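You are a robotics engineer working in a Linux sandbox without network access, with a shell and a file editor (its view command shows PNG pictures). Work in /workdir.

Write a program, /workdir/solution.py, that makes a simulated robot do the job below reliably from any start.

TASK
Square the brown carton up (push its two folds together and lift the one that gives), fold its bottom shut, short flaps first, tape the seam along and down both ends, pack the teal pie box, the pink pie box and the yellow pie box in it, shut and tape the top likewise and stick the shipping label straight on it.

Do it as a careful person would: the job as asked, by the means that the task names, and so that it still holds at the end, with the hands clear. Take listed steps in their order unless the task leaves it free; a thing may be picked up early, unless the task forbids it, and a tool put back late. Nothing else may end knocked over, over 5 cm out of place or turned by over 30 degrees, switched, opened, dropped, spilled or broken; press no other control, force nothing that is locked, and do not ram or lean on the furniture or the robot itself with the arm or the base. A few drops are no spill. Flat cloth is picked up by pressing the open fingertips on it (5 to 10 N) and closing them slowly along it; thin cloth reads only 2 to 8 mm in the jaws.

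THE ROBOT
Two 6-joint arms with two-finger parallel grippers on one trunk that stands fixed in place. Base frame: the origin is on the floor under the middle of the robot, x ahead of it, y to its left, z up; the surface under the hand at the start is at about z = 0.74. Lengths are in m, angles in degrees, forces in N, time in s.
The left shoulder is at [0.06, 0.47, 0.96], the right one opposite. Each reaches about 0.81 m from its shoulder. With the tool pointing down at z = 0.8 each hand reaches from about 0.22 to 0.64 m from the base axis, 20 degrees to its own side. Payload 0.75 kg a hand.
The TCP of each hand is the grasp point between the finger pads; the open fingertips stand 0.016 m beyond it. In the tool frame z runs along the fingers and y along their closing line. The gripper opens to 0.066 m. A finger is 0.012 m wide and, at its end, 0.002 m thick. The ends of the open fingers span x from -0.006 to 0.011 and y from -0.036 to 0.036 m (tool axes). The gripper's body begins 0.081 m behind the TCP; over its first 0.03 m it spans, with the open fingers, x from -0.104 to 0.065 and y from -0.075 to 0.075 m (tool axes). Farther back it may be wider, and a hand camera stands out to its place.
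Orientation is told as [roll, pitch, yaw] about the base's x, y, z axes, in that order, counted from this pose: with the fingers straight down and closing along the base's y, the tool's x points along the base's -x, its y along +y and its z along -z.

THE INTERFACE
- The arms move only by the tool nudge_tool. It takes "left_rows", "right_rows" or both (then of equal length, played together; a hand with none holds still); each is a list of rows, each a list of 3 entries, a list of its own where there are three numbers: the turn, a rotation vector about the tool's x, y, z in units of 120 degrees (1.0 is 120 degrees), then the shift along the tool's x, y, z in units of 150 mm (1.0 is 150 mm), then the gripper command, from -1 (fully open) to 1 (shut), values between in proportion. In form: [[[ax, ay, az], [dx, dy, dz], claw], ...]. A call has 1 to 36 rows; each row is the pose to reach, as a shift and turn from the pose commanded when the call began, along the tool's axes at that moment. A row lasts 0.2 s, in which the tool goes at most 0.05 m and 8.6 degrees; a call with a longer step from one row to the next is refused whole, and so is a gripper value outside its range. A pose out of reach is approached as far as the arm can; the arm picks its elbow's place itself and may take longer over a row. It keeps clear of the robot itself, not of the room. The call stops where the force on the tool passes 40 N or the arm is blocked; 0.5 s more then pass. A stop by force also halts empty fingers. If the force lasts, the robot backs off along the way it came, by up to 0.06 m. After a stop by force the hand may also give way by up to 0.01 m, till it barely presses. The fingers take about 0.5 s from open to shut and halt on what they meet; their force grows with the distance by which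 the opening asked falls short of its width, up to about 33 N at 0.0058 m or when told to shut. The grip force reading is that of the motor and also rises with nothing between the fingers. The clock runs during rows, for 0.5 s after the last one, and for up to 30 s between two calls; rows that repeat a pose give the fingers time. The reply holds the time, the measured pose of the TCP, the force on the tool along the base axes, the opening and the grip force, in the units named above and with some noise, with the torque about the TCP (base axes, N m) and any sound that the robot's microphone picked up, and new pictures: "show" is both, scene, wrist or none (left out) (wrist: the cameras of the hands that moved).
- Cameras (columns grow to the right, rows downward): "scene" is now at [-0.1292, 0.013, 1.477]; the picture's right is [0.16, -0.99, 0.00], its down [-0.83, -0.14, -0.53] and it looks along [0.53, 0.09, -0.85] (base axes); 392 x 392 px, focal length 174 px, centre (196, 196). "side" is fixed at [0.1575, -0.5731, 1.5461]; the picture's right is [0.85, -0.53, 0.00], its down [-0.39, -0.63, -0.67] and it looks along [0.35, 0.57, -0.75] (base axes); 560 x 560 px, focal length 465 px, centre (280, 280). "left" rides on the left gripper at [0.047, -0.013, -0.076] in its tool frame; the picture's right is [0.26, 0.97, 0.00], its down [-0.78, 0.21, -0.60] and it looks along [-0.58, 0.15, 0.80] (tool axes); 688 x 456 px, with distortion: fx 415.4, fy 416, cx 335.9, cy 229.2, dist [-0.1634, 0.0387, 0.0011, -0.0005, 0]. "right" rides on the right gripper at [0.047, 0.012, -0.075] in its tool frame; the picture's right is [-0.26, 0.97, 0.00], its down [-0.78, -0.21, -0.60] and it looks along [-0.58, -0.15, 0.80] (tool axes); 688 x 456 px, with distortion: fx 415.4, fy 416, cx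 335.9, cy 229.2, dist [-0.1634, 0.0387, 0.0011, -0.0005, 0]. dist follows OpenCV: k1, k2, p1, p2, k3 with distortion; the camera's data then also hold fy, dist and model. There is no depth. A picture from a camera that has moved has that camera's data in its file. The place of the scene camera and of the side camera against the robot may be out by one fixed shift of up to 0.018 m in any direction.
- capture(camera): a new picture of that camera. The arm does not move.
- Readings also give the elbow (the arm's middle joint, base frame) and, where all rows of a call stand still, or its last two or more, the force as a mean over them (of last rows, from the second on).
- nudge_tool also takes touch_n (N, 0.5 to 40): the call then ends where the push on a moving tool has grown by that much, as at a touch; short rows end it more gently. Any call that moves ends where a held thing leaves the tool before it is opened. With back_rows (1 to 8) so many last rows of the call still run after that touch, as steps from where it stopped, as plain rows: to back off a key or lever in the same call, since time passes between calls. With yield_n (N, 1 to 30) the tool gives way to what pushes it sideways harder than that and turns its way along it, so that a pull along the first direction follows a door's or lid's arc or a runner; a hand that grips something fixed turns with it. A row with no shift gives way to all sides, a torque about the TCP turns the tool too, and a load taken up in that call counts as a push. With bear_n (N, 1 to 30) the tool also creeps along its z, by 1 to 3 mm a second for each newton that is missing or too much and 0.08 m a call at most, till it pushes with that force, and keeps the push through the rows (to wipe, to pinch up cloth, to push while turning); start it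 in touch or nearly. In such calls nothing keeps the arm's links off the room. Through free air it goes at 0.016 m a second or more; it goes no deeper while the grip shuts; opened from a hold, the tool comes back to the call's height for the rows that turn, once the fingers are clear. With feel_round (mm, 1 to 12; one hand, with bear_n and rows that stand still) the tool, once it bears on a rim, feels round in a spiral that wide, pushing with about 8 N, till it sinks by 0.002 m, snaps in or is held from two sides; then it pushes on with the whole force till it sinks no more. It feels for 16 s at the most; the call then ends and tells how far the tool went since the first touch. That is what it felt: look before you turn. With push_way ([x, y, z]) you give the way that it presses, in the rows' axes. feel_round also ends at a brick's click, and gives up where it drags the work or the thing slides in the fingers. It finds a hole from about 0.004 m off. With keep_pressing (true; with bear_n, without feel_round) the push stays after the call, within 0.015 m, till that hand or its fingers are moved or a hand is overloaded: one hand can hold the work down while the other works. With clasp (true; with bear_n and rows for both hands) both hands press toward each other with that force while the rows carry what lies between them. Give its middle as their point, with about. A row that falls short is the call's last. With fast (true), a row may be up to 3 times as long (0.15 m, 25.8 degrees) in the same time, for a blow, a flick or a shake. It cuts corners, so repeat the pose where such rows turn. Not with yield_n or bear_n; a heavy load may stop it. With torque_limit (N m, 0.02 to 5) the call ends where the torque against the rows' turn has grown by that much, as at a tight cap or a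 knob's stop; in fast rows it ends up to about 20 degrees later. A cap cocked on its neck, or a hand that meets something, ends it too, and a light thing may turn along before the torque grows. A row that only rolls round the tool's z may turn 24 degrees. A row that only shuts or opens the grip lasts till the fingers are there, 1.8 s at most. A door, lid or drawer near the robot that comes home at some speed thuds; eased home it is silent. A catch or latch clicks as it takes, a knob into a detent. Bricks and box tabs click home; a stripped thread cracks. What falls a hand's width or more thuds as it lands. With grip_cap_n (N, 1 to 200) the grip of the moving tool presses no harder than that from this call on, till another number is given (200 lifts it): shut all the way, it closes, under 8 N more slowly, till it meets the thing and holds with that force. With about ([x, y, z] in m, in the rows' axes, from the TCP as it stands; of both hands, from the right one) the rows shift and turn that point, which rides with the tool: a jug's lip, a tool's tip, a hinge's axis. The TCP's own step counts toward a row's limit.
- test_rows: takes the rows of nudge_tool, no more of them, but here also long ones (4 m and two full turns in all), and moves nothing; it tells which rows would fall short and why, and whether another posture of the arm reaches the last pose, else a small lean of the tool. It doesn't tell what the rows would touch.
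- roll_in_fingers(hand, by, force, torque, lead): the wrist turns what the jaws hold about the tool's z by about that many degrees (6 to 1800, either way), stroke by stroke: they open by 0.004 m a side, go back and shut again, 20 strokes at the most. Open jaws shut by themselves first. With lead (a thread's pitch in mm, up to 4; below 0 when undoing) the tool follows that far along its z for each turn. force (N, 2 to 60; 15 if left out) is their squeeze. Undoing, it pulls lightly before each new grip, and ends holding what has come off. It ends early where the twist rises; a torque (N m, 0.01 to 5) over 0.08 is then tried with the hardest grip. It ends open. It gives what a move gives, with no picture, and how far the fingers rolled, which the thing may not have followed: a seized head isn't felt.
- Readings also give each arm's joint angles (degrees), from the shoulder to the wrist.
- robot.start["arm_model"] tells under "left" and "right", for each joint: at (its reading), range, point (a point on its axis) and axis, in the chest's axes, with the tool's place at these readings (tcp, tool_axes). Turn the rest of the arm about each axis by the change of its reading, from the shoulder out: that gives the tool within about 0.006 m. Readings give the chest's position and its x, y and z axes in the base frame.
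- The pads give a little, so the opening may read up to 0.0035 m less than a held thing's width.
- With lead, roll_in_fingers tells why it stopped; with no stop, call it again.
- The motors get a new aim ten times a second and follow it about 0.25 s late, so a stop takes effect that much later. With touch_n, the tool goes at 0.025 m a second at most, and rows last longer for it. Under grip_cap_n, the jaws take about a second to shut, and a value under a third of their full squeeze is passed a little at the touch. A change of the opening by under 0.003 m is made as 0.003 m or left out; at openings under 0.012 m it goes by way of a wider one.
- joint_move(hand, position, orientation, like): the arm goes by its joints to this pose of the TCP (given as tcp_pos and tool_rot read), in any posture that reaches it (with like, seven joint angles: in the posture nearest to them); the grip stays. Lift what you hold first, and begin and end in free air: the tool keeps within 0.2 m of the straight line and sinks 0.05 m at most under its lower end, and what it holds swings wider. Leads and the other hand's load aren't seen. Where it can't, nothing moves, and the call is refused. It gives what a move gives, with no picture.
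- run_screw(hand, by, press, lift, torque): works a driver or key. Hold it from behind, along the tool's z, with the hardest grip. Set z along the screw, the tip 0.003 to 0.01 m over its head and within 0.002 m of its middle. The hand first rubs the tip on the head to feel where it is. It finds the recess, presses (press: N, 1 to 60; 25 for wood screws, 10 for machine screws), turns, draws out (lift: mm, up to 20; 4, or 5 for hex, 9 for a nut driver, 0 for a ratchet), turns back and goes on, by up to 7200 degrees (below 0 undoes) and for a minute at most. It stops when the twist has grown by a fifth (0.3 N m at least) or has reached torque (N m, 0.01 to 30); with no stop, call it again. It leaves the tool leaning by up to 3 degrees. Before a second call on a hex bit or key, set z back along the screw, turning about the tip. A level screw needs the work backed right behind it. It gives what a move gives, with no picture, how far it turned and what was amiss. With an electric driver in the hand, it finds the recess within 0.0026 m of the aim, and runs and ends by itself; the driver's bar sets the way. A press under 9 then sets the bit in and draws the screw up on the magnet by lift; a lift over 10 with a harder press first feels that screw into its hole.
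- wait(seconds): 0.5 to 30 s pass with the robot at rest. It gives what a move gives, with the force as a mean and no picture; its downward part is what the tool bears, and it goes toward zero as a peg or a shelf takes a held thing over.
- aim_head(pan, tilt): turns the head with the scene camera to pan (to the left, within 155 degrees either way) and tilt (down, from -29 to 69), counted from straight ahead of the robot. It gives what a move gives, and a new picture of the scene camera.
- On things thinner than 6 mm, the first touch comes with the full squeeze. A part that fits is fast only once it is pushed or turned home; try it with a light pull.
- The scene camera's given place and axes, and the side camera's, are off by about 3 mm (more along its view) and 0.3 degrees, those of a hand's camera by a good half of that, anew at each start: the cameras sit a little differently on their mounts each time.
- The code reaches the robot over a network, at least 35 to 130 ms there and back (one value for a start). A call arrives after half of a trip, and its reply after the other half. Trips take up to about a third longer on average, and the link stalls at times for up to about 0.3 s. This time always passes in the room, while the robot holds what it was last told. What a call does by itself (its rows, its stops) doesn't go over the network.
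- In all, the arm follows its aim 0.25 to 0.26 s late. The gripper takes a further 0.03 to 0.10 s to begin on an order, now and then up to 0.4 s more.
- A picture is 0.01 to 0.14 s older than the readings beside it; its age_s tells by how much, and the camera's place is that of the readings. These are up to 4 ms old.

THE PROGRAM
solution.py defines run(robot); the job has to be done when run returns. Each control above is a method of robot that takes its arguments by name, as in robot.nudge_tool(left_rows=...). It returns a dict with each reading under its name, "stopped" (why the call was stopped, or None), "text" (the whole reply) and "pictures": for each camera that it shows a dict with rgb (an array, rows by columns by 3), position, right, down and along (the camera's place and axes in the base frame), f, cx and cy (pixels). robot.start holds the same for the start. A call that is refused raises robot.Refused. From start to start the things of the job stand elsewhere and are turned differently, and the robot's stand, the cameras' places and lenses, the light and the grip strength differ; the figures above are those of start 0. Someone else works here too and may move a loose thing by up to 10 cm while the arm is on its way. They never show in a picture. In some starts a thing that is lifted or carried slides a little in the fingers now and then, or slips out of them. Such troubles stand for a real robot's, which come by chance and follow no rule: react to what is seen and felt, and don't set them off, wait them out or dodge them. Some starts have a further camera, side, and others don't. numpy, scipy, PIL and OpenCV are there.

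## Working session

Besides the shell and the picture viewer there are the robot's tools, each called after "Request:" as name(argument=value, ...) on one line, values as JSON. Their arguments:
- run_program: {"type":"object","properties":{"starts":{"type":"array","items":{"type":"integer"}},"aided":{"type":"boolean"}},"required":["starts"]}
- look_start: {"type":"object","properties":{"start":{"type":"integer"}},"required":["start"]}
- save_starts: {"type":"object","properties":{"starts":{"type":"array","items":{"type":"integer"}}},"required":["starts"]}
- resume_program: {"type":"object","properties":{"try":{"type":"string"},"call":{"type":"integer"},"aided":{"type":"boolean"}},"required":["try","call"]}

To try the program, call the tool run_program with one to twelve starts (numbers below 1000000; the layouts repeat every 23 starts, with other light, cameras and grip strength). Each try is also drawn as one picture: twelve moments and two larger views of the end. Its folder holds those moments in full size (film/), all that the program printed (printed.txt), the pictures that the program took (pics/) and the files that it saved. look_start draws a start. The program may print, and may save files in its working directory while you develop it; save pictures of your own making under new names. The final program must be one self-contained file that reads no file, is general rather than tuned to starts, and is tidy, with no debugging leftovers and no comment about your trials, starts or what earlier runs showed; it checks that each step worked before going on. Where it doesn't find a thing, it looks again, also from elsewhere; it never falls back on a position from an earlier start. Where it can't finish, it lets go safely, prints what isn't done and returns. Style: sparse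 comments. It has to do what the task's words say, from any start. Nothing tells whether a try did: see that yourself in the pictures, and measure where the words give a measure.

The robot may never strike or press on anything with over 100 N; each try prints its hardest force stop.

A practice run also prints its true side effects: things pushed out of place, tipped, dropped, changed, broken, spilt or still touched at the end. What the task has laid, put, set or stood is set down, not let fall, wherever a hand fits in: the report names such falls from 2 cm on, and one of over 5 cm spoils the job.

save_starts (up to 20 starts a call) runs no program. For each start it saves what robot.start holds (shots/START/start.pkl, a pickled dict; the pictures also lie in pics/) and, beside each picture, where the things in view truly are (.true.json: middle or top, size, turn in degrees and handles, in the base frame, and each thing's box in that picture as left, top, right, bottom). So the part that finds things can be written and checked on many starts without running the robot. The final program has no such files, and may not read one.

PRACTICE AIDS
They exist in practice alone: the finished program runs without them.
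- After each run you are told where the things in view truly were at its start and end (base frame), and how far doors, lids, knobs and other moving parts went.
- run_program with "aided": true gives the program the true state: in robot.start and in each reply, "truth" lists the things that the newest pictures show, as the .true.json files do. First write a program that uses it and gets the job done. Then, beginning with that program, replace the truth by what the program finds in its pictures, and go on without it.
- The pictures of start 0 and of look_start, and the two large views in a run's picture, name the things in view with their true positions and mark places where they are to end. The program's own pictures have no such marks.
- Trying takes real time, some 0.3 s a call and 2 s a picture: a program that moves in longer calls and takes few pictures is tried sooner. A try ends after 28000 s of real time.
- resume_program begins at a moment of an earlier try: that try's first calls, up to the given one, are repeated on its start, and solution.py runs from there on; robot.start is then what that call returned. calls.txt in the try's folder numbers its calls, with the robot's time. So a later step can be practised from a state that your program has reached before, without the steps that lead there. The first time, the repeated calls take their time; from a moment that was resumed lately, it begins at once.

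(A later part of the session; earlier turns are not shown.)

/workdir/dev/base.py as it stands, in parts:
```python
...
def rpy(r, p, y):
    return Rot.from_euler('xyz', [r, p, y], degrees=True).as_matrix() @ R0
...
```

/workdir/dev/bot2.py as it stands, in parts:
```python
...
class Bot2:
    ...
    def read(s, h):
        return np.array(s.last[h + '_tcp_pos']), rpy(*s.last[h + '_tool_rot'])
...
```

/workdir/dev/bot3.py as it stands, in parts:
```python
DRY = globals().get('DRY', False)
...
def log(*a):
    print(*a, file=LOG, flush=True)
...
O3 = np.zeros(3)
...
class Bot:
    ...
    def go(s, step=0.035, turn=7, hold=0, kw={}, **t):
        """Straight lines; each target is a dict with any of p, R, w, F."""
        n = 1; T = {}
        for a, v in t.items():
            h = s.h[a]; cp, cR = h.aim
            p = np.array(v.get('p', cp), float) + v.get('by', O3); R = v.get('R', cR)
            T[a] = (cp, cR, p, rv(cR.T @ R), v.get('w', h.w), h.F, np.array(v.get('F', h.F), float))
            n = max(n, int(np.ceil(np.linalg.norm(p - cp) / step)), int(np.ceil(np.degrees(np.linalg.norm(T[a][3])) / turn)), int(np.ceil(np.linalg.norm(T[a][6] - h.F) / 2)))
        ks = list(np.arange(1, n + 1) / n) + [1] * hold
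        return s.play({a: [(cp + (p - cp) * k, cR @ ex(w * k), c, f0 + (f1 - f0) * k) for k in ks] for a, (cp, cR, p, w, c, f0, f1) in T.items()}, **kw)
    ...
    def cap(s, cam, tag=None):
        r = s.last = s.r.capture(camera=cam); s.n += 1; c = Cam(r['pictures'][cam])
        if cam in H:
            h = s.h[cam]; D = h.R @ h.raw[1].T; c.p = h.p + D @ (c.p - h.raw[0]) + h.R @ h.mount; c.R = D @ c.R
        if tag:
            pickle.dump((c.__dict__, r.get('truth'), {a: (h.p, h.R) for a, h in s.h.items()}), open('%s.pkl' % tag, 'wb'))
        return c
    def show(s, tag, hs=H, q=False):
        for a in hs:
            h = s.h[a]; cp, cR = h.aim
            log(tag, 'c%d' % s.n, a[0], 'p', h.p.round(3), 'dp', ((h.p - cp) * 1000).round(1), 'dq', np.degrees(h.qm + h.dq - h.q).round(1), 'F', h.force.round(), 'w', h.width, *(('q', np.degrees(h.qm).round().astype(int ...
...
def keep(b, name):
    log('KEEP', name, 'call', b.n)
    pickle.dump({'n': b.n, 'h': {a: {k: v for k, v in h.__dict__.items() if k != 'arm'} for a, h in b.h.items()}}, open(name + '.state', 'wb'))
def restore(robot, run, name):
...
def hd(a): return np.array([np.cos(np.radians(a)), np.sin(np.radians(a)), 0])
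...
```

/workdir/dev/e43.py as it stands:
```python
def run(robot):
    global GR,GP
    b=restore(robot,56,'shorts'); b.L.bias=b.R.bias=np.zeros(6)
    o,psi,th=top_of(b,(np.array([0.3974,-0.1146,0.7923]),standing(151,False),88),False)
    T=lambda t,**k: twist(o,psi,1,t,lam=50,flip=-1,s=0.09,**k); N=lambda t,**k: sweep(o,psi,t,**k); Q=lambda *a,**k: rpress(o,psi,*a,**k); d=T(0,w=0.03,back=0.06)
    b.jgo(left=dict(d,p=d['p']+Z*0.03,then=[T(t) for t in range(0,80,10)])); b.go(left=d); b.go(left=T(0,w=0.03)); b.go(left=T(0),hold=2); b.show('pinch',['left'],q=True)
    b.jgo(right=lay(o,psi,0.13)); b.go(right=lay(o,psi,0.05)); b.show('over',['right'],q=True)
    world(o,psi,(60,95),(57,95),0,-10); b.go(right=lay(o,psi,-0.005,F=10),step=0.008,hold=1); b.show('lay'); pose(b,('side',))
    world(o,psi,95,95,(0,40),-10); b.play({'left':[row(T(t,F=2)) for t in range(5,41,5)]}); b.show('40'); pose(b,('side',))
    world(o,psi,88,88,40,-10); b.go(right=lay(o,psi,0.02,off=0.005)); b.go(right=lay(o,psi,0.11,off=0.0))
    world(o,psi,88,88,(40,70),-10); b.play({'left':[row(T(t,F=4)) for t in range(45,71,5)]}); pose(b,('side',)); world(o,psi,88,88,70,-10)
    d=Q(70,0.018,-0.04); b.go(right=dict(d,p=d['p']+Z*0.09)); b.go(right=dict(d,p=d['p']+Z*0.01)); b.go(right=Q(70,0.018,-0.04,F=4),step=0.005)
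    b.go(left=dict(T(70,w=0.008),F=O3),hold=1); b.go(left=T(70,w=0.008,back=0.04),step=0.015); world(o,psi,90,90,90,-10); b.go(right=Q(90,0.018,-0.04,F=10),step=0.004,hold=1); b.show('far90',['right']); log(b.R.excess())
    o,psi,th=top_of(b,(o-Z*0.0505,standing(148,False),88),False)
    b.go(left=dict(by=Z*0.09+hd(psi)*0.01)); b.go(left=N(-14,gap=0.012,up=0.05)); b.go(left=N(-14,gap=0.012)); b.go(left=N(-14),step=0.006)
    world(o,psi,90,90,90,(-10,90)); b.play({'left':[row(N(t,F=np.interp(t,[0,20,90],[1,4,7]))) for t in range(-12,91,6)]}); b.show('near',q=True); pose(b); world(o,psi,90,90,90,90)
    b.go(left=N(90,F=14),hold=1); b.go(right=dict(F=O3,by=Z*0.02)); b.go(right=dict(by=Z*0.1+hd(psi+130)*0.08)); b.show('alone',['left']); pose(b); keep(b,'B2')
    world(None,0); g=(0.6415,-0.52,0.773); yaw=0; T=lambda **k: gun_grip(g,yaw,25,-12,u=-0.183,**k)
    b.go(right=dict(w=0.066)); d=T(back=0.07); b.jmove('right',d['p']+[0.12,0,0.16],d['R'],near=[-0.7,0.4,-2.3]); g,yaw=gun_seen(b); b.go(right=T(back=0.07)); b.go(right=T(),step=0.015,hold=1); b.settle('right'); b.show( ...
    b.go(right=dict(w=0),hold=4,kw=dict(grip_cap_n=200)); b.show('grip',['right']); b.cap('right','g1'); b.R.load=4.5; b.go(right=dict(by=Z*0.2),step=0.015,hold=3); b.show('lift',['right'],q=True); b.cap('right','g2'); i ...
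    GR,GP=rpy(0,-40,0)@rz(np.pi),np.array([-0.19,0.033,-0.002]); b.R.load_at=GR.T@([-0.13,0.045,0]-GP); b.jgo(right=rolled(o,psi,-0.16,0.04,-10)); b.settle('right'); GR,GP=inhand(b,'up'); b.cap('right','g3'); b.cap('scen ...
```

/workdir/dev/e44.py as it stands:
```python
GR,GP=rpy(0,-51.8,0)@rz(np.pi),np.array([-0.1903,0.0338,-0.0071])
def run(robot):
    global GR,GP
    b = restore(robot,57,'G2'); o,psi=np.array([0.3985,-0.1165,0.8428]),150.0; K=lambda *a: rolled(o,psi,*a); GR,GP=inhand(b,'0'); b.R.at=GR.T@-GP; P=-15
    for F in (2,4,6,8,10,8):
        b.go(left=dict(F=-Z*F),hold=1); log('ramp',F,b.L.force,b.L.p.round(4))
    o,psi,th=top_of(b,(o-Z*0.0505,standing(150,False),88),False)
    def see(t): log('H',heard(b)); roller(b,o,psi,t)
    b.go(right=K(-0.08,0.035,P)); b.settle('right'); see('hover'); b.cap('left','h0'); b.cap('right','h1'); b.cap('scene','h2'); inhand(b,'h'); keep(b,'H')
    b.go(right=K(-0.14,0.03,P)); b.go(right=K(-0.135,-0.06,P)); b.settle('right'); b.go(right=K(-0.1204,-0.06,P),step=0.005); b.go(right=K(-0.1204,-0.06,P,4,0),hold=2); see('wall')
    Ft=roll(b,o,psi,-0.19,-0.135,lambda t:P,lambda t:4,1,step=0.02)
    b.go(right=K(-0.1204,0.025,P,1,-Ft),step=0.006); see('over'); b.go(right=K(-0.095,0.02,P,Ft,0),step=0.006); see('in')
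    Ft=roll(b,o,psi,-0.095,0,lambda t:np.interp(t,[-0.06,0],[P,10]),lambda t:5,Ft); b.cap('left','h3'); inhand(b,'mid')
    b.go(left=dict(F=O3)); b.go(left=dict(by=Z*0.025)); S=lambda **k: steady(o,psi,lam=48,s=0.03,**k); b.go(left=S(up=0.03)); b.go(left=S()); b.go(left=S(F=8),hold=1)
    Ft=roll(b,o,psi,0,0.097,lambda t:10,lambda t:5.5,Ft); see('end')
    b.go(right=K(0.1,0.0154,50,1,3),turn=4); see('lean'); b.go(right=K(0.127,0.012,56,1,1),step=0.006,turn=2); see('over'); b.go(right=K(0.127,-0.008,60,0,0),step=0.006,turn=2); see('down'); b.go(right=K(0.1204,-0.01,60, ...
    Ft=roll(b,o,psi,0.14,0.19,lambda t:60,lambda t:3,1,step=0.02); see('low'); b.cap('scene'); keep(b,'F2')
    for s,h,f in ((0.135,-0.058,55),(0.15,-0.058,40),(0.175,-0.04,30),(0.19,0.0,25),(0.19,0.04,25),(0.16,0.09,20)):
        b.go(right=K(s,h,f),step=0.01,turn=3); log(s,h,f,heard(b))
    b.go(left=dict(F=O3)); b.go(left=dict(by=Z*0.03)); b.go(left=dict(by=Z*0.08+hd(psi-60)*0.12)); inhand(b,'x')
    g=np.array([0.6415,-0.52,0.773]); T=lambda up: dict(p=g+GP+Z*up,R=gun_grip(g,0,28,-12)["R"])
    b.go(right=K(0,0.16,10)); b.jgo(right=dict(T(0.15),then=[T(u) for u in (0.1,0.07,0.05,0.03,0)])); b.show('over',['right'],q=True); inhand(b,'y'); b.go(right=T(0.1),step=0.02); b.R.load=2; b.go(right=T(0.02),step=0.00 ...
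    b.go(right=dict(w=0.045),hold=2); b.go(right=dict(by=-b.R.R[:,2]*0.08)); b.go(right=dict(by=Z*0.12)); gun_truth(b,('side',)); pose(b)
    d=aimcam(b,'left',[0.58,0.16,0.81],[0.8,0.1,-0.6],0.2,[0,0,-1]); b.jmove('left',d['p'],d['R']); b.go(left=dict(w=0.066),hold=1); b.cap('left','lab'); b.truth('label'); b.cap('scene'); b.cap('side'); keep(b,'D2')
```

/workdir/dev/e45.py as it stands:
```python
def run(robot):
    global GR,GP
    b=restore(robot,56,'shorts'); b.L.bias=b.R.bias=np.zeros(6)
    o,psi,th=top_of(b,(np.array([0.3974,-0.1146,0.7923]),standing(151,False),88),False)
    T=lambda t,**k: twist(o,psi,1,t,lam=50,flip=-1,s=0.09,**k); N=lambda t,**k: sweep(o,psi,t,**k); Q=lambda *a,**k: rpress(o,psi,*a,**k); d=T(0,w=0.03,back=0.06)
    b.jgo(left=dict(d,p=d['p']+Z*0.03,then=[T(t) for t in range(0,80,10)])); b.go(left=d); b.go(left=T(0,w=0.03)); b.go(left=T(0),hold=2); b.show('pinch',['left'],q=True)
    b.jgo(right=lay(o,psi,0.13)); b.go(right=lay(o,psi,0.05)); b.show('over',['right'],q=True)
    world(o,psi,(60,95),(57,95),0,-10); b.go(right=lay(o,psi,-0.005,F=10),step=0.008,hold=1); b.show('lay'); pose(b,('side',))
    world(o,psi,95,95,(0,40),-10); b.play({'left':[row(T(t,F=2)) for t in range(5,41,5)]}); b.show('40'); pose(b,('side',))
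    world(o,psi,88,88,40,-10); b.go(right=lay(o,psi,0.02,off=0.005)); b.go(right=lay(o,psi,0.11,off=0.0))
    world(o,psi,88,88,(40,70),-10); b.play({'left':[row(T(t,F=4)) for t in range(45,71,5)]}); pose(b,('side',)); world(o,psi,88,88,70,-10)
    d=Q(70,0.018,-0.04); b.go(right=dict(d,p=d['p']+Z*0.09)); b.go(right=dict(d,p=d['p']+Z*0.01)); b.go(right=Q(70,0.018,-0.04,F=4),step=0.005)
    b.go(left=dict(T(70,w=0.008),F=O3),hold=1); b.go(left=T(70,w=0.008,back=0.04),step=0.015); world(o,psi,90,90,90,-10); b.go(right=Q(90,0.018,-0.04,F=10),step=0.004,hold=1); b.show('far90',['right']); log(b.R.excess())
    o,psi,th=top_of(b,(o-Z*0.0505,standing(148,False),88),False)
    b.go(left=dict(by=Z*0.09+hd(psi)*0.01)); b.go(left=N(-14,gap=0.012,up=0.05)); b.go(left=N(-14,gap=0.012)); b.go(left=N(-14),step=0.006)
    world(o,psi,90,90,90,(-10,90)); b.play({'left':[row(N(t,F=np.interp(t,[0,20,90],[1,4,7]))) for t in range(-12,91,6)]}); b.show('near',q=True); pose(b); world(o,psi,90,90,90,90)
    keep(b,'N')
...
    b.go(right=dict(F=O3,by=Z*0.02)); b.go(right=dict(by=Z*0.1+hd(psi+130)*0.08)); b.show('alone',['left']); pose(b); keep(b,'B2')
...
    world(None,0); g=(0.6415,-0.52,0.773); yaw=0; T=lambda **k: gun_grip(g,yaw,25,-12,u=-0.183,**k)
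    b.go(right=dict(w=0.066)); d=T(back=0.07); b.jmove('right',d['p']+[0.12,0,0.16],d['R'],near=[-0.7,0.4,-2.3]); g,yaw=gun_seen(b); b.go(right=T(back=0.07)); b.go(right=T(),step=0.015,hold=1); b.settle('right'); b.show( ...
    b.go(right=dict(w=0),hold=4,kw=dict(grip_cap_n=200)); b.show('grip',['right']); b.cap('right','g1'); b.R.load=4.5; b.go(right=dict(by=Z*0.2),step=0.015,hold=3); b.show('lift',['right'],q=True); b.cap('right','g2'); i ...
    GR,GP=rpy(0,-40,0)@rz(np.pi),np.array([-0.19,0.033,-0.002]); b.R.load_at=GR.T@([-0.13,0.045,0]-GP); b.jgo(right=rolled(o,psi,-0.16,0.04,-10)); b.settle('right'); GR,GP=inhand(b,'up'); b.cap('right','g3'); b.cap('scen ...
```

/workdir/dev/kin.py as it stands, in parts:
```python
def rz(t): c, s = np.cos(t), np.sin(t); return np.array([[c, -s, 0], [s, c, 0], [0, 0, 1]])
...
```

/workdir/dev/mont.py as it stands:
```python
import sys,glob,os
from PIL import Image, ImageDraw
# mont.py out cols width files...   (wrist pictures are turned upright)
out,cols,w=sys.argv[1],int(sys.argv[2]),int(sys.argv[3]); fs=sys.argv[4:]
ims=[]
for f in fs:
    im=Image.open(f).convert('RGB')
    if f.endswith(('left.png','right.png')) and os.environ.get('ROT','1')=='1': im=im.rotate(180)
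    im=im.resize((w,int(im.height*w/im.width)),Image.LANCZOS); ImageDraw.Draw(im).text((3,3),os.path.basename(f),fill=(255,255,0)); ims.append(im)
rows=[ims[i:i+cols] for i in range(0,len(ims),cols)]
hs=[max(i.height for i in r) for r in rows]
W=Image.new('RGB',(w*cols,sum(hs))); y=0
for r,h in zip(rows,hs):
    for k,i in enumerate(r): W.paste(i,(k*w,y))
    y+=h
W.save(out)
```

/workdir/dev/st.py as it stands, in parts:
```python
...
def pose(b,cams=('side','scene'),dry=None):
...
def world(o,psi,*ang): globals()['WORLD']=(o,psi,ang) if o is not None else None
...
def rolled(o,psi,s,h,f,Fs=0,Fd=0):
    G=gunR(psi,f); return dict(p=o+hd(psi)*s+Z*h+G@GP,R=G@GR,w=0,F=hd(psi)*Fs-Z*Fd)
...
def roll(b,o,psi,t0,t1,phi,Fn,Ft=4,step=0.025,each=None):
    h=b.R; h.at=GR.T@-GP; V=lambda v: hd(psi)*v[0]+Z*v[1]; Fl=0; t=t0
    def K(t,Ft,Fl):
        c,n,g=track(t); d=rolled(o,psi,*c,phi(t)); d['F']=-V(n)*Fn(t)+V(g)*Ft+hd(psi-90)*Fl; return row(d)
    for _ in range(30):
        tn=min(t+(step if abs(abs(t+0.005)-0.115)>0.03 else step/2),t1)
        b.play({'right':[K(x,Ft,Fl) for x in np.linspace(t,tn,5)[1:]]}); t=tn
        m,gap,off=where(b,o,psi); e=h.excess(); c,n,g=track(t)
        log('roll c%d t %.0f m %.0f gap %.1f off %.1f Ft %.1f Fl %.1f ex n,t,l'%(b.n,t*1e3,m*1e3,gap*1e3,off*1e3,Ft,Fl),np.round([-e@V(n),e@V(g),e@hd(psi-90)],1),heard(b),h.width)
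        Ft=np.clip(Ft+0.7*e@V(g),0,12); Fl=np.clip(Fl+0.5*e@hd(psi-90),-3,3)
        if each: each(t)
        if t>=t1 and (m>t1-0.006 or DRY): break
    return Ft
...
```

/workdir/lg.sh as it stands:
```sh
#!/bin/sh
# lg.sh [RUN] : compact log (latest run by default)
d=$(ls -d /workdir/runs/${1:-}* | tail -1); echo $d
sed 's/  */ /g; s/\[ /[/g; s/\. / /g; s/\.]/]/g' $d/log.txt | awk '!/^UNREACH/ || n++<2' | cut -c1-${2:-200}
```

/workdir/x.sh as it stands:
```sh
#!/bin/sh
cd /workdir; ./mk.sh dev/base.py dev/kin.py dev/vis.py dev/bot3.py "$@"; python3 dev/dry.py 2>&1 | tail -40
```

Request:
resume_program(try="057_start22", call=503, aided=true)

```text
start 22: the program ran to its end; ended at 730 s after 108 calls; force stops 1, the hardest at 45 N; side effects: none; picture: runs/058_start22/film.png
truly, at the start (base frame, m): brown carton middle [0.465, -0.065, 0.742], turned -90.0 degrees; pie box middle [0.43, 0.125, 0.762], turned 0.0 degrees; brown carton inside top [0.42, -0.065, 0.818], turned -90.0 degrees; pie box middle [0.43, 0.205, 0.762], turned 0.0 degrees; pie box middle [0.43, 0.285, 0.762], turned 0.0 degrees; shipping label middle [0.62, 0.16, 0.815], turned -90.0 degrees; order tray middle [0.43, 0.205, 0.745], turned -90.0 degrees; brown carton left bottom flap middle [0.38, -0.035, 0.748], turned to 0.0 degrees (shut 90.0, open 0.0); brown carton front bottom flap middle [0.376, -0.065, 0.742], turned to 0.0 degrees (shut 90.0, open 0.0); brown carton back bottom flap middle [0.376, -0.215, 0.751], turned to 0.0 degrees (shut 90.0, open 0.0); brown carton left wall middle [0.465, -0.035, 0.748], turned to 2.0 degrees (shut 90.0, open 0.0); brown carton right bottom flap middle [0.38, -0.245, 0.744], turned to -0.0 degrees (shut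 90.0, open 0.0); brown carton back wall middle [0.465, -0.215, 0.751], turned to 178.0 degrees (shut 90.0, open 0.0); brown carton right wall middle [0.465, -0.245, 0.744], turned to 2.0 degrees (shut 90.0, open 0.0); label feeder middle [0.646, 0.16, 0.777], turned -90.0 degrees; brown carton left top flap middle [0.55, -0.035, 0.748], turned to 0.0 degrees (shut 90.0, open 0.0)
truly, at the end (base frame, m): brown carton middle [0.251, -0.052, 0.792], turned 126.0 degrees; pie box middle [0.275, 0.054, 0.765], turned -146.0 degrees; pie box middle [0.308, -0.004, 0.762], turned -145.0 degrees; shipping label middle [0.62, 0.16, 0.815], turned -90.0 degrees; order tray middle [0.44, 0.217, 0.745], turned -89.0 degrees; brown carton back wall middle [0.372, 0.043, 0.792], turned to 92.6 degrees (shut 90.0, open 0.0); label feeder middle [0.646, 0.16, 0.777], turned -90.0 degrees; brown carton back top flap middle [0.347, 0.025, 0.866], turned to 53.3 degrees (shut 90.0, open 0.0); red tape gun middle [0.494, -0.504, 0.776], turned -4.0 degrees; tool tray middle [0.5, -0.471, 0.745], turned -90.0 degrees; brown carton right top flap middle [0.273, 0.052, 0.84], turned to 89.4 degrees (shut 90.0, open 0.0); brown carton left top flap middle [0.35, -0.061, 0.84], turned to 88.3 degrees (shut 90.0, open 0.0); brown carton right wall middle [0.25, 0.083, 0.792], turned to 87.4 degrees (shut 90.0, open 0.0); brown carton left wall middle [0.374, -0.091, 0.792], turned to 87.4 degrees (shut 90.0, open 0.0); brown carton front top flap middle [0.267, -0.04, 0.876], turned to 31.2 degrees (shut 90.0, open 0.0)
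truly, parts that move: brown carton left bottom flap turns from 90 (shut) to 0 (open) degrees: 0 at the start, 0 to 89.7 on the way, 89.7 at the end; brown carton front bottom flap turns from 90 (shut) to 0 (open) degrees: 0 at the start, 0 to 90 on the way, 90 at the end; brown carton back bottom flap turns from 90 (shut) to 0 (open) degrees: 0 at the start, 0 to 90 on the way, 90 at the end; brown carton left wall turns from 90 (shut) to 0 (open) degrees: 2 at the start, 2 to 87.4 on the way, 87.4 at the end; brown carton right bottom flap turns from 90 (shut) to 0 (open) degrees: -0 at the start, -0 to 89.7 on the way, 89.7 at the end; brown carton back wall turns from 90 (shut) to 0 (open) degrees: 178 at the start, 92.6 to 178 on the way, 92.6 at the end; brown carton right wall turns from 90 (shut) to 0 (open) degrees: 2 at the start, 2 to 87.4 on the way, 87.4 at the end; brown carton left top flap turns from 90 (shut) to 0 (open) degrees: 0 at the start, 0 to 91.6 on the way, 88.3 at the end
```

```bash
cd /workdir; ./lg.sh 058 200 | sed 's/ bbf=90//; s/ fbf=90//; s/ lbf=90//; s/ rbf=90//; s/ res 0.00[0-9]*//' | cut -c1-130; python3 dev/mont.py /tmp/m.png 3 500 $(ls runs/058_start22/pics/*left.png | tail -3) $(ls runs/058_start22/pics/*right.png | tail -1)  $(ls runs/058_start22/pics/*side.png | tail -1) $(ls runs/058_start22/pics/*scene.png | tail -1)
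```

```text
/workdir/runs/058_start22
0 c504 GP [-191.9 33.7 -4.4] pitch 53.6 wchk 16.8 tilt 103 w 0.0217
ramp 2 [0.8 -1.5 -2.9] [0.3575 -0.0861 0.8962]
ramp 4 [-0.6 1.5 -2.2] [0.3572 -0.0865 0.8964]
ramp 6 [1 -0.5 -0.2] [0.3573 -0.0868 0.8965]
ramp 8 [1.6 -5.8 2.1] [0.3568 -0.0858 0.8944]
ramp 10 [-0.1 -1.4 3.7] [0.3557 -0.0844 0.8905]
ramp 8 [-1.5 5.3 1.6] [0.3555 -0.0844 0.8905]
 pose [0.3971 -0.1152 0.7924] a [0.87 -0.49 0 ] c [-0 0 1] th 87.0 btf=61 ftf=64 ltf=89 rtf=89
H 
hover c516 s,off,h [-80.4 2.2 36.7] phi -15.4 F [-1 1 3] L [-2 6 0]
h c520 GP [-191.7 34.2 -3.7] pitch 53.3 wchk 15.8 tilt 90 w 0.0217
KEEP H call 520
H 
wall c527 s,off,h [-87.6 17.5 -51.5] phi -16.5 F [-7 7 -6] L [-1 4 2]
roll c528 t -170 m -162 gap -36.3 off 6.0 Ft 1.0 Fl 0.0 ex n,t,l [-4.6 2.3 0.4] 0.0217
roll c529 t -150 m -84 gap -18.9 off 9.1 Ft 2.6 Fl 0.2 ex n,t,l [-4.6 0.6 0.7] 0.0217
roll c530 t -135 m -74 gap -1.0 off 13.3 Ft 3.0 Fl 0.5 ex n,t,l [-5.8 0.8 0.3] 0.0217
H 
over c531 s,off,h [-107 11.9 45.4] phi -15.2 F [9 -9 -8] L [-1 2 1]
H 
in c532 s,off,h [-70.2 9.5 25.6] phi -15.8 F [-13 12 -3] L [-0 1 2]
roll c533 t -82 m -57 gap -5.3 off 5.0 Ft 3.6 Fl 0.0 ex n,t,l [-3.8 -2.9 -1.5] 0.0217
roll c534 t -58 m -56 gap -5.4 off -2.7 Ft 1.6 Fl -0.8 ex n,t,l [-1.2 -0.2 -0 ] 0.0217
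roll c535 t -32 m -42 gap -5.8 off -5.0 Ft 1.4 Fl -0.8 ex n,t,l [-2.9 1.1 -0.1] 0.0217
roll c536 t -8 m -16 gap -5.8 off -4.9 Ft 2.2 Fl -0.8 ex n,t,l [-2.7 1.3 -0 ] 0.0217
roll c537 t 0 m -6 gap -6.0 off -6.1 Ft 3.0 Fl -0.8 ex n,t,l [-2.1 1.2 0.2] 0.0223
mid c539 GP [-192 30.8 -4.5] pitch 53.4 wchk 23.1 tilt 89 w 0.0223
STOP stopped in row 15 (left hand): the arm was blocked; the commanded pose is now the measured one
roll c545 t 25 m 1 gap -5.4 off -3.5 Ft 3.9 Fl 0.0 ex n,t,l [-4.2 2 -1.4] 0.022
roll c546 t 50 m 28 gap -5.2 off -2.8 Ft 5.3 Fl -0.7 ex n,t,l [-4 2.3 -0.9] 0.0229
roll c547 t 75 m 58 gap -5.0 off -3.0 Ft 6.9 Fl -1.2 ex n,t,l [-2.7 1.9 0.6] 0.0229
roll c548 t 97 m 120 gap 1.0 off 3.7 Ft 8.2 Fl -0.9 ex n,t,l [-3.8 -2.8 -1.2] 0.0226
H 
end c548 s,off,h [118.9 3.7 11.1] phi 7.1 F [-4 6 -1] L [-2 3 14]
H 
lean c549 s,off,h [74.6 3.2 10.5] phi 49.2 F [-5 -6 -2] L [-3 3 15]
H 
over c550 s,off,h [94.7 11.2 17.5] phi 56.3 F [-7 -6 -1] L [-4 2 14]
H 
down c551 s,off,h [85.7 17.8 20.9] phi 63.4 F [-6 -2 4] L [-5 3 14]
H 
wall c552 s,off,h [62.9 15.9 18.6] phi 63.2 F [7 12 0] L [-4 3 14]
roll c553 t 160 m 56 gap -0.9 off 24.8 Ft 1.0 Fl 0.0 ex n,t,l [-12 2.7 -5.2] 0.022
roll c554 t 180 m 54 gap -15.1 off 20.0 Ft 2.9 Fl -2.6 ex n,t,l [-12.2 5.8 -1.7] 0.0235
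roll c555 t 190 m 54 gap -22.8 off 18.8 Ft 7.0 Fl -3.0 ex n,t,l [-11.8 7.4 -0.6] 0.0273
roll c556 t 190 m 58 gap -35.2 off 16.5 Ft 12.0 Fl -3.0 ex n,t,l [-11.7 5.3 -0.8] 0.0322
roll c557 t 190 m 58 gap -35.4 off 16.4 Ft 12.0 Fl -3.0 ex n,t,l [-11.7 5.2 -0.9] 0.0322
roll c558 t 190 m 58 gap -35.3 off 16.1 Ft 12.0 Fl -3.0 ex n,t,l [-11.7 5.3 -0.8] 0.0325
roll c559 t 190 m 58 gap -35.7 off 16.0 Ft 12.0 Fl -3.0 ex n,t,l [-11.7 5.2 -0.8] 0.0325
roll c560 t 190 m 58 gap -35.8 off 16.0 Ft 12.0 Fl -3.0 ex n,t,l [-11.7 5.2 -0.8] 0.0325
roll c561 t 190 m 57 gap -36.2 off 16.1 Ft 12.0 Fl -3.0 ex n,t,l [-11.7 5.1 -0.9] 0.0325
roll c562 t 190 m 57 gap -36.2 off 16.1 Ft 12.0 Fl -3.0 ex n,t,l [-11.7 5.1 -0.9] 0.0325
roll c563 t 190 m 57 gap -36.3 off 16.1 Ft 12.0 Fl -3.0 ex n,t,l [-11.8 5 -1 ] 0.0325
roll c564 t 190 m 57 gap -36.4 off 16.1 Ft 12.0 Fl -3.0 ex n,t,l [-11.8 5 -1 ] 0.0325
roll c565 t 190 m 57 gap -36.4 off 16.1 Ft 12.0 Fl -3.0 ex n,t,l [-11.8 5 -1 ] 0.0325
roll c566 t 190 m 57 gap -36.5 off 16.1 Ft 12.0 Fl -3.0 ex n,t,l [-11.8 5 -1 ] 0.0325
roll c567 t 190 m 57 gap -36.5 off 16.0 Ft 12.0 Fl -3.0 ex n,t,l [-11.8 5 -1 ] 0.0325
roll c568 t 190 m 57 gap -36.6 off 16.0 Ft 12.0 Fl -3.0 ex n,t,l [-11.8 5 -1 ] 0.0325
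roll c569 t 190 m 57 gap -36.4 off 15.8 Ft 12.0 Fl -3.0 ex n,t,l [-11.8 5.1 -0.9] 0.0328
roll c570 t 190 m 57 gap -36.5 off 15.8 Ft 12.0 Fl -3.0 ex n,t,l [-11.8 5.1 -0.9] 0.0328
roll c571 t 190 m 57 gap -36.5 off 15.7 Ft 12.0 Fl -3.0 ex n,t,l [-11.8 5.1 -0.9] 0.0328
roll c572 t 190 m 57 gap -36.6 off 15.4 Ft 12.0 Fl -3.0 ex n,t,l [-11.8 5.1 -0.8] 0.0328
roll c573 t 190 m 57 gap -36.6 off 15.4 Ft 12.0 Fl -3.0 ex n,t,l [-11.8 5.1 -0.8] 0.0328
roll c574 t 190 m 57 gap -36.7 off 15.4 Ft 12.0 Fl -3.0 ex n,t,l [-11.8 5.1 -0.8] 0.0328
roll c575 t 190 m 57 gap -36.7 off 15.3 Ft 12.0 Fl -3.0 ex n,t,l [-11.8 5.1 -0.8] 0.0328
roll c576 t 190 m 57 gap -36.7 off 15.3 Ft 12.0 Fl -3.0 ex n,t,l [-11.8 5.1 -0.8] 0.0328
roll c577 t 190 m 57 gap -36.8 off 15.3 Ft 12.0 Fl -3.0 ex n,t,l [-11.8 5.1 -0.8] 0.0328
roll c578 t 190 m 57 gap -36.8 off 15.3 Ft 12.0 Fl -3.0 ex n,t,l [-11.8 5.1 -0.8] 0.0328
roll c579 t 190 m 57 gap -36.8 off 15.3 Ft 12.0 Fl -3.0 ex n,t,l [-11.8 5.1 -0.8] 0.0328
roll c580 t 190 m 57 gap -37.1 off 15.2 Ft 12.0 Fl -3.0 ex n,t,l [-11.8 4.9 -0.8] 0.0328
roll c581 t 190 m 57 gap -37.1 off 15.2 Ft 12.0 Fl -3.0 ex n,t,l [-11.8 4.9 -0.8] 0.0328
roll c582 t 190 m 57 gap -37.2 off 15.2 Ft 12.0 Fl -3.0 ex n,t,l [-11.8 4.9 -0.8] 0.0328
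H 
low c582 s,off,h [57.2 15.2 -21.8] phi 66.2 F [-1 7 28] L [-3 2 14]
KEEP F2 call 583
0.135 -0.058 55 
0.15 -0.058 40 
0.175 -0.04 30 
0.19 0.0 25 
0.19 0.04 25 
0.16 0.09 20 
x c593 GP [-195.1 30.9 1.1] pitch 56.6 wchk 17.3 tilt 93 w 0.0217
over c595 r p [0.445 -0.509 0.92 ] dp [-5 -22.7 1.7] dq [-3 -1 1.2 -1.9 -0.7 2.7] F [9 0 -6] w 0.0217 q [0 -3 128 -26 29 -155]
y c596 GP [-192.9 33.1 2.2] pitch 56.7 wchk 17.6 tilt 30 w 0.0217
down c599 r p [0.446 -0.517 0.781] dp [-3.9 -30.9 9.2] dq [-3.9 -1.7 1.1 -0.5 1.4 2.5] F [-16 -2 26] w 0.0229
z c600 GP [-189 31.8 3.3] pitch 26.8 wchk 21.2 tilt 6 w 0.0229
gun [0.494, -0.504, 0.776] -4.0 7 [[0.399, -0.514, 0.778]]
 pose [0.3116 -0.0044 0.7923] a [0.58 -0.81 -0 ] c [0 -0 1] th 87.0 btf=53 ftf=31 ltf=88 rtf=89
 T shipping label [0.62, 0.16, 0.815] yaw -90.0 tilt 0
 T label feeder [0.646, 0.16, 0.777] yaw -90.0 tilt 0
KEEP D2 call 611
```

View /tmp/m.png

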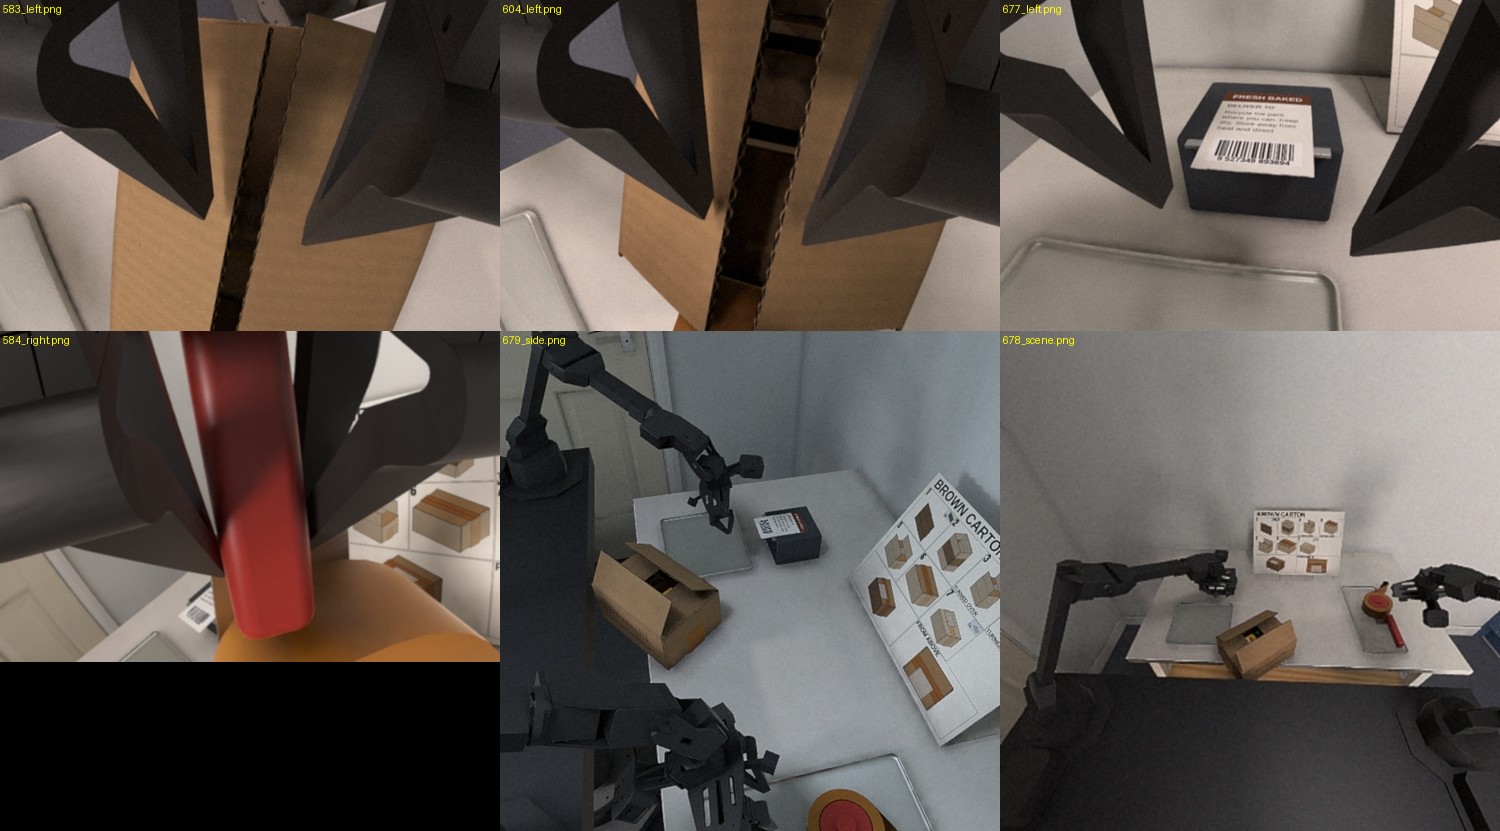

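```bash
cd /workdir
python3 - <<'E'
s=open('/workdir/dev/e43.py').read()
a=s.index("    b.go(left=N(90,F=14),hold=1)"); c=s.index("\n",a)
new='''    keep(b,'N')
    for F in (8,9,10,11,12): b.go(left=N(90,F=F),hold=1); log('ramp',F,b.L.force,b.L.p.round(4),b.L.way.round(1))
    b.go(right=dict(F=O3,by=Z*0.02)); b.go(right=dict(by=Z*0.1+hd(psi+130)*0.08)); b.show('alone',['left']); pose(b); keep(b,'B2')
    for F in (11,10,9,8,7,6,5,7,9,11,12): b.go(left=N(90,F=F),hold=1); log('ramp',F,b.L.force,b.L.p.round(4))
    pose(b); return'''
open('/workdir/dev/e45.py','w').write(s[:a]+new+s[c:])
E
./x.sh dev/st.py dev/e45.py | cut -c1-150 | grep -v "/flap"
```

```text
run c466 b.go(left=dict(T(70,w=0.008),F | lbody -3
```

Request:
resume_program(try="056_start22", call=450, aided=true)

```text
start 22: the program ran to its end; ended at 595 s after 54 calls; force stops 0; side effects: order carton back top is still touched; order carton front top is still touched; picture: runs/059_start22/film.png
truly, at the start (base frame, m): brown carton middle [0.465, -0.065, 0.742], turned -90.0 degrees; pie box middle [0.43, 0.125, 0.762], turned 0.0 degrees; brown carton inside top [0.42, -0.065, 0.818], turned -90.0 degrees; pie box middle [0.43, 0.205, 0.762], turned 0.0 degrees; pie box middle [0.43, 0.285, 0.762], turned 0.0 degrees; shipping label middle [0.62, 0.16, 0.815], turned -90.0 degrees; order tray middle [0.43, 0.205, 0.745], turned -90.0 degrees; brown carton left bottom flap middle [0.38, -0.035, 0.748], turned to 0.0 degrees (shut 90.0, open 0.0); brown carton front bottom flap middle [0.376, -0.065, 0.742], turned to 0.0 degrees (shut 90.0, open 0.0); brown carton back bottom flap middle [0.376, -0.215, 0.751], turned to 0.0 degrees (shut 90.0, open 0.0);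 brown carton left wall middle [0.465, -0.035, 0.748], turned to 2.0 degrees (shut 90.0, open 0.0); brown carton right bottom flap middle [0.38, -0.245, 0.744], turned to -0.0 degrees (shut 90.0, open 0.0); brown carton back wall middle [0.465, -0.215, 0.751], turned to 178.0 degrees (shut 90.0, open 0.0); brown carton right wall middle [0.465, -0.245, 0.744], turned to 2.0 degrees (shut 90.0, open 0.0); label feeder middle [0.646, 0.16, 0.777], turned -90.0 degrees; brown carton left top flap middle [0.55, -0.035, 0.748], turned to 0.0 degrees (shut 90.0, open 0.0)
truly, at the end (base frame, m): brown carton middle [0.363, -0.183, 0.792], turned 151.0 degrees; pie box middle [0.449, -0.149, 0.765], turned -118.0 degrees; brown carton inside top [0.4, -0.116, 0.748], turned 151.0 degrees; pie box middle [0.339, -0.083, 0.765], turned -120.0 degrees; pie box middle [0.395, -0.118, 0.761], turned -120.0 degrees; shipping label middle [0.62, 0.16, 0.815], turned -90.0 degrees; brown carton right top flap middle [0.338, -0.079, 0.839], turned to 90.0 degrees (shut 90.0, open 0.0); brown carton back top flap middle [0.413, -0.079, 0.843], turned to 90.3 degrees (shut 90.0, open 0.0); brown carton front top flap middle [0.381, -0.15, 0.843], turned to 90.3 degrees (shut 90.0, open 0.0); brown carton right wall middle [0.304, -0.062, 0.792], turned to 87.4 degrees (shut 90.0, open 0.0); brown carton back wall middle [0.432, -0.046, 0.792], turned to 92.6 degrees (shut 90.0, open 0.0); brown carton left top flap middle [0.457, -0.149, 0.839], turned to 90.0 degrees (shut 90.0, open 0.0); brown carton back bottom flap middle [0.413, -0.079, 0.742], turned to 90.0 degrees (shut 90.0, open 0.0); brown carton left bottom flap middle [0.457, -0.149, 0.745], turned to 89.7 degrees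 (shut 90.0, open 0.0); brown carton left wall middle [0.491, -0.166, 0.792], turned to 87.4 degrees (shut 90.0, open 0.0); order tray middle [0.43, 0.205, 0.745], turned -90.0 degrees
truly, parts that move: brown carton left bottom flap turns from 90 (shut) to 0 (open) degrees: 0 at the start, 0 to 89.7 on the way, 89.7 at the end; brown carton front bottom flap turns from 90 (shut) to 0 (open) degrees: 0 at the start, 0 to 0 on the way, 0 at the end; brown carton back bottom flap turns from 90 (shut) to 0 (open) degrees: 0 at the start, 0 to 90 on the way, 90 at the end; brown carton left wall turns from 90 (shut) to 0 (open) degrees: 2 at the start, 2 to 87.4 on the way, 87.4 at the end; brown carton right bottom flap turns from 90 (shut) to 0 (open) degrees: -0 at the start, -0 to 89.7 on the way, 89.7 at the end; brown carton back wall turns from 90 (shut) to 0 (open) degrees: 178 at the start, 92.6 to 178 on the way, 92.6 at the end; brown carton right wall turns from 90 (shut) to 0 (open) degrees: 2 at the start, 2 to 87.4 on the way, 87.4 at the end; brown carton left top flap turns from 90 (shut) to 0 (open) degrees: 0 at the start, 0 to 90.1 on the way, 90 at the end
```

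```bash
cd /workdir; ./lg.sh 059 200 | sed 's/ bbf=90//; s/ fbf=90//; s/ lbf=90//; s/ rbf=90//; s/ res 0.00[0-9]*//' | cut -c1-130 | tail -n +11
```

```text
 pose [0.3973 -0.1165 0.7926] a [0.88 -0.48 0 ] c [-0 0 1] th 87.0 btf=67 ftf=-14 ltf=87 rtf=89
far90 c473 r p [0.445 -0.124 0.861] dp [-2.5 -2.7 -2.8] dq [-0.4 0.2 0.6 0.9 0.5 -0.4] F [5 -0 22] w 0.0
[0.5643 -0.1055 4.7355]
 pose [0.3968 -0.1153 0.7925] a [0.88 -0.48 -0 ] c [0 0 1] th 87.0 btf=90 ftf=-14 ltf=90 rtf=90
near c480 l p [0.353 -0.076 0.859] dp [11 9.5 -3.6] dq [-1.2 0.1 0.3 0.5 0.6 -0.5] F [0 2 16] w 0.0339 q [71 43 75 -50 37 -104]
near c480 r p [0.445 -0.124 0.861] dp [-2.2 -2.3 -3 ] dq [-0.5 0.2 0.6 1.1 0.3 -0.4] F [2 0 21] w 0.0 q [33 48 57 24 89 -118]
 pose [0.3974 -0.1141 0.7922] a [0.87 -0.49 0 ] c [-0 -0 1] th 87.0 btf=90 ftf=90 ltf=90 rtf=90
KEEP N call 482
ramp 8 [-1.3 2.6 18.8] [0.3534 -0.076 0.8585] [-1 1 1 -1 -1 1]
ramp 9 [-2.4 11.7 20.7] [0.3534 -0.076 0.8585] [-1 1 1 -1 -1 1]
ramp 10 [-2.4 8.2 21.7] [0.3534 -0.076 0.8585] [-1 1 1 -1 -1 1]
ramp 11 [-2.7 13.2 23.1] [0.3534 -0.076 0.8584] [-1 1 1 -1 -1 1]
ramp 12 [-0.9 10.5 25.9] [0.3533 -0.076 0.8584] [-1 1 1 -1 -1 1]
alone c489 l p [0.353 -0.076 0.859] dp [10.7 9.5 -3.8] dq [-1.1 0 0.6 -0.3 0.3 0.3] F [-2 10 26] w 0.0339
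 pose [0.3974 -0.1141 0.7922] a [0.87 -0.49 0 ] c [-0 -0 1] th 87.0 btf=90 ftf=90 ltf=90 rtf=90
KEEP B2 call 491
ramp 11 [-2.9 12.7 24 ] [0.3531 -0.076 0.8587]
ramp 10 [-0.6 2.7 23 ] [0.3531 -0.0761 0.8586]
ramp 9 [-2.3 5.8 20.5] [0.3532 -0.0761 0.8586]
ramp 8 [-0.9 7.4 18.4] [0.3532 -0.0761 0.8587]
ramp 7 [-2 9.1 16.5] [0.3532 -0.0761 0.8587]
ramp 6 [0.2 3.9 11.8] [0.3531 -0.076 0.8589]
ramp 5 [-1.6 6.9 10.5] [0.3531 -0.0761 0.8589]
ramp 7 [0 2.6 13.9] [0.3531 -0.0761 0.8589]
ramp 9 [0 3.8 18.7] [0.3531 -0.0761 0.8587]
ramp 11 [0.4 1.3 24.3] [0.3531 -0.0763 0.8586]
ramp 12 [-0.2 7.1 26.2] [0.3531 -0.0763 0.8586]
 pose [0.3974 -0.1142 0.7922] a [0.87 -0.49 0 ] c [-0 -0 1] th 87.0 btf=90 ftf=90 ltf=90 rtf=90
```

```bash
cd /workdir
sed -i 's/np.linalg.norm(T\[a\]\[6\] - h.F) \/ 2)/np.linalg.norm(T[a][6] - h.F) \/ (2 if np.linalg.norm(T[a][6]) < 7 else 1.2))/' dev/bot3.py
python3 - <<'E'
s=open('/workdir/dev/st.py').read()
s=s.replace("        if each: each(t)\n","        assert abs(gap)<0.012 or DRY\n")
open('/workdir/dev/st.py','w').write(s)
a=open('/workdir/dev/e43.py').read(); a=a[a.index("    world(None,0); g=(0.6415"):]
a=a.replace("b.cap('right','g0')","pass").replace("; b.cap('right','g1')","").replace("; b.cap('right','g2')","").replace("; b.cap('scene','g4')","")
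e=open('/workdir/dev/e44.py').read(); e=e[e.index("    o,psi,th=top_of"):]
open('/workdir/dev/e46.py','w').write('''GR,GP=rpy(0,-51.8,0)@rz(np.pi),np.array([-0.1903,0.0338,-0.0071])
def run(robot):
    global GR,GP
    b = restore(robot,59,'B2'); o,psi=np.array([0.3974,-0.1142,0.8428]),150.7; K=lambda *a: rolled(o,psi,*a); b.go(left=dict(F=-Z*9))
'''+a.replace("GR,GP=rpy(0,-40,0)@rz(np.pi),np.array([-0.19,0.033,-0.002]); ","GR,GP=rpy(0,-50,0)@rz(np.pi),np.array([-0.19,0.033,-0.002]); ")+"    b.R.at=GR.T@-GP; P=-15\n"+e.replace("b.cap('left','h0'); ",""))
E
./x.sh dev/st.py dev/e46.py | cut -c1-150 | grep -v "/flap\|rgun"
```

```text
(no output)
```

Request:
resume_program(try="059_start22", call=491, aided=true)

```text
start 22: the program crashed; ended at 620 s after 32 calls; force stops 0; side effects: order carton back top is still touched; order carton front top is still touched; order gun is still touched; picture: runs/060_start22/film.png
truly, at the start (base frame, m): brown carton middle [0.465, -0.065, 0.742], turned -90.0 degrees; pie box middle [0.43, 0.125, 0.762], turned 0.0 degrees; brown carton inside top [0.42, -0.065, 0.818], turned -90.0 degrees; pie box middle [0.43, 0.205, 0.762], turned 0.0 degrees; pie box middle [0.43, 0.285, 0.762], turned 0.0 degrees; shipping label middle [0.62, 0.16, 0.815], turned -90.0 degrees; order tray middle [0.43, 0.205, 0.745], turned -90.0 degrees; brown carton left bottom flap middle [0.38, -0.035, 0.748], turned to 0.0 degrees (shut 90.0, open 0.0); brown carton front bottom flap middle [0.376, -0.065, 0.742], turned to 0.0 degrees (shut 90.0, open 0.0); brown carton back bottom flap middle [0.376, -0.215, 0.751], turned to 0.0 degrees (shut 90.0, open 0.0); brown carton left wall middle [0.465, -0.035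, 0.748], turned to 2.0 degrees (shut 90.0, open 0.0); brown carton right bottom flap middle [0.38, -0.245, 0.744], turned to -0.0 degrees (shut 90.0, open 0.0); brown carton back wall middle [0.465, -0.215, 0.751], turned to 178.0 degrees (shut 90.0, open 0.0); brown carton right wall middle [0.465, -0.245, 0.744], turned to 2.0 degrees (shut 90.0, open 0.0); label feeder middle [0.646, 0.16, 0.777], turned -90.0 degrees; brown carton left top flap middle [0.55, -0.035, 0.748], turned to 0.0 degrees (shut 90.0, open 0.0)
truly, at the end (base frame, m): brown carton middle [0.363, -0.183, 0.792], turned 151.0 degrees; pie box middle [0.449, -0.149, 0.765], turned -118.0 degrees; brown carton inside top [0.4, -0.116, 0.748], turned 151.0 degrees; pie box middle [0.395, -0.118, 0.761], turned -120.0 degrees; shipping label middle [0.62, 0.16, 0.815], turned -90.0 degrees; brown carton right top flap middle [0.338, -0.08, 0.839], turned to 90.0 degrees (shut 90.0, open 0.0); brown carton back top flap middle [0.413, -0.079, 0.843], turned to 90.3 degrees (shut 90.0, open 0.0); red tape gun middle [0.571, -0.202, 0.963], turned 148.0 degrees; brown carton front top flap middle [0.381, -0.15, 0.843], turned to 90.3 degrees (shut 90.0, open 0.0); brown carton right wall middle [0.304, -0.062, 0.792], turned to 87.4 degrees (shut 90.0, open 0.0); brown carton back wall middle [0.432, -0.046, 0.792], turned to 92.6 degrees (shut 90.0, open 0.0); brown carton left top flap middle [0.457, -0.149, 0.839], turned to 90.0 degrees (shut 90.0, open 0.0); brown carton back bottom flap middle [0.413, -0.079, 0.742], turned to 90.0 degrees (shut 90.0, open 0.0); brown carton left bottom flap middle [0.457, -0.149, 0.745], turned to 89.7 degrees (shut 90.0, open 0.0); brown carton left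 wall middle [0.491, -0.166, 0.792], turned to 87.4 degrees (shut 90.0, open 0.0); order tray middle [0.43, 0.205, 0.745], turned -90.0 degrees
truly, parts that move: brown carton left bottom flap turns from 90 (shut) to 0 (open) degrees: 0 at the start, 0 to 89.7 on the way, 89.7 at the end; brown carton front bottom flap turns from 90 (shut) to 0 (open) degrees: 0 at the start, 0 to 0 on the way, 0 at the end; brown carton back bottom flap turns from 90 (shut) to 0 (open) degrees: 0 at the start, 0 to 90 on the way, 90 at the end; brown carton left wall turns from 90 (shut) to 0 (open) degrees: 2 at the start, 2 to 87.4 on the way, 87.4 at the end; brown carton right bottom flap turns from 90 (shut) to 0 (open) degrees: -0 at the start, -0 to 89.7 on the way, 89.7 at the end; brown carton back wall turns from 90 (shut) to 0 (open) degrees: 178 at the start, 92.6 to 178 on the way, 92.6 at the end; brown carton right wall turns from 90 (shut) to 0 (open) degrees: 2 at the start, 2 to 87.4 on the way, 87.4 at the end; brown carton left top flap turns from 90 (shut) to 0 (open) degrees: 0 at the start, 0 to 90.1 on the way, 90 at the end
Traceback (most recent call last):
  File "solution.py", line 513, in run
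    Ft=roll(b,o,psi,-0.19,-0.135,lambda t:P,lambda t:4,1,step=0.02)
  File "solution.py", line 451, in roll
    assert abs(gap)<0.012 or DRY
           ^^^^^^^^^^^^^^^^^^^^^
AssertionError
```

```bash
cd /workdir; ./lg.sh 060 200 | sed 's/ bbf=90//; s/ fbf=90//; s/ lbf=90//; s/ rbf=90//; s/ res 0.00[0-9]*//' | cut -c1-120 | grep -v "^H $" | tail -n +6 | head -70
```

```text
gun [0.6373 -0.5365 0.773 ] -2.062942488805632
at c497 r p [0.455 -0.498 0.771] dp [-0.5 -1.2 0.4] dq [-0.3 -0.2 0.1 0.5 -0.3 -0.8] F [-4 0 4] w 0.0449 q [2 22 130 -74
grip c498 r p [0.457 -0.497 0.773] dp [1.4 -0.3 1.8] dq [-0.2 -0.3 0 -0.5 -0.4 0.4] F [-6 2 9] w 0.0232
lift c499 r p [0.459 -0.498 0.977] dp [3.5 -0.9 6.1] dq [-0.2 -0.4 -0.5 -0 -0.4 -0.2] F [2 -0 -10] w 0.022 q [2 -5 117 -
lift c500 GP [-189.1 33 -4.5] pitch 50.3 wchk 16.6 tilt 27 w 0.022
up c505 GP [-190.8 33.4 -6.2] pitch 52.6 wchk 17.7 tilt 93 w 0.0217
KEEP G2 call 506
 pose [0.3974 -0.1143 0.7923] a [0.87 -0.49 -0 ] c [-0 -0 1] th 87.0 btf=90 ftf=90 ltf=90 rtf=90
hover c511 s,off,h [-80.1 0.6 35 ] phi -15.2 F [9 -10 -7] L [-0 4 20]
h c514 GP [-190.9 33.6 -6.5] pitch 52.6 wchk 17.2 tilt 90 w 0.0217
KEEP H call 514
H rip
wall c521 s,off,h [-109.9 10.8 -53.2] phi -14.9 F [-15 9 -4] L [-1 6 21]
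TEXT ['heard: snap, rip']
roll c522 t -170 m -163 gap -11.8 off 0.2 Ft 1.0 Fl 0.0 ex n,t,l [-1.8 2 1 ] snap, rip 0.0223
roll c523 t -150 m -137 gap -12.5 off 5.6 Ft 2.4 Fl 0.5 ex n,t,l [-1.5 2 -0.2] rip 0.0223
```

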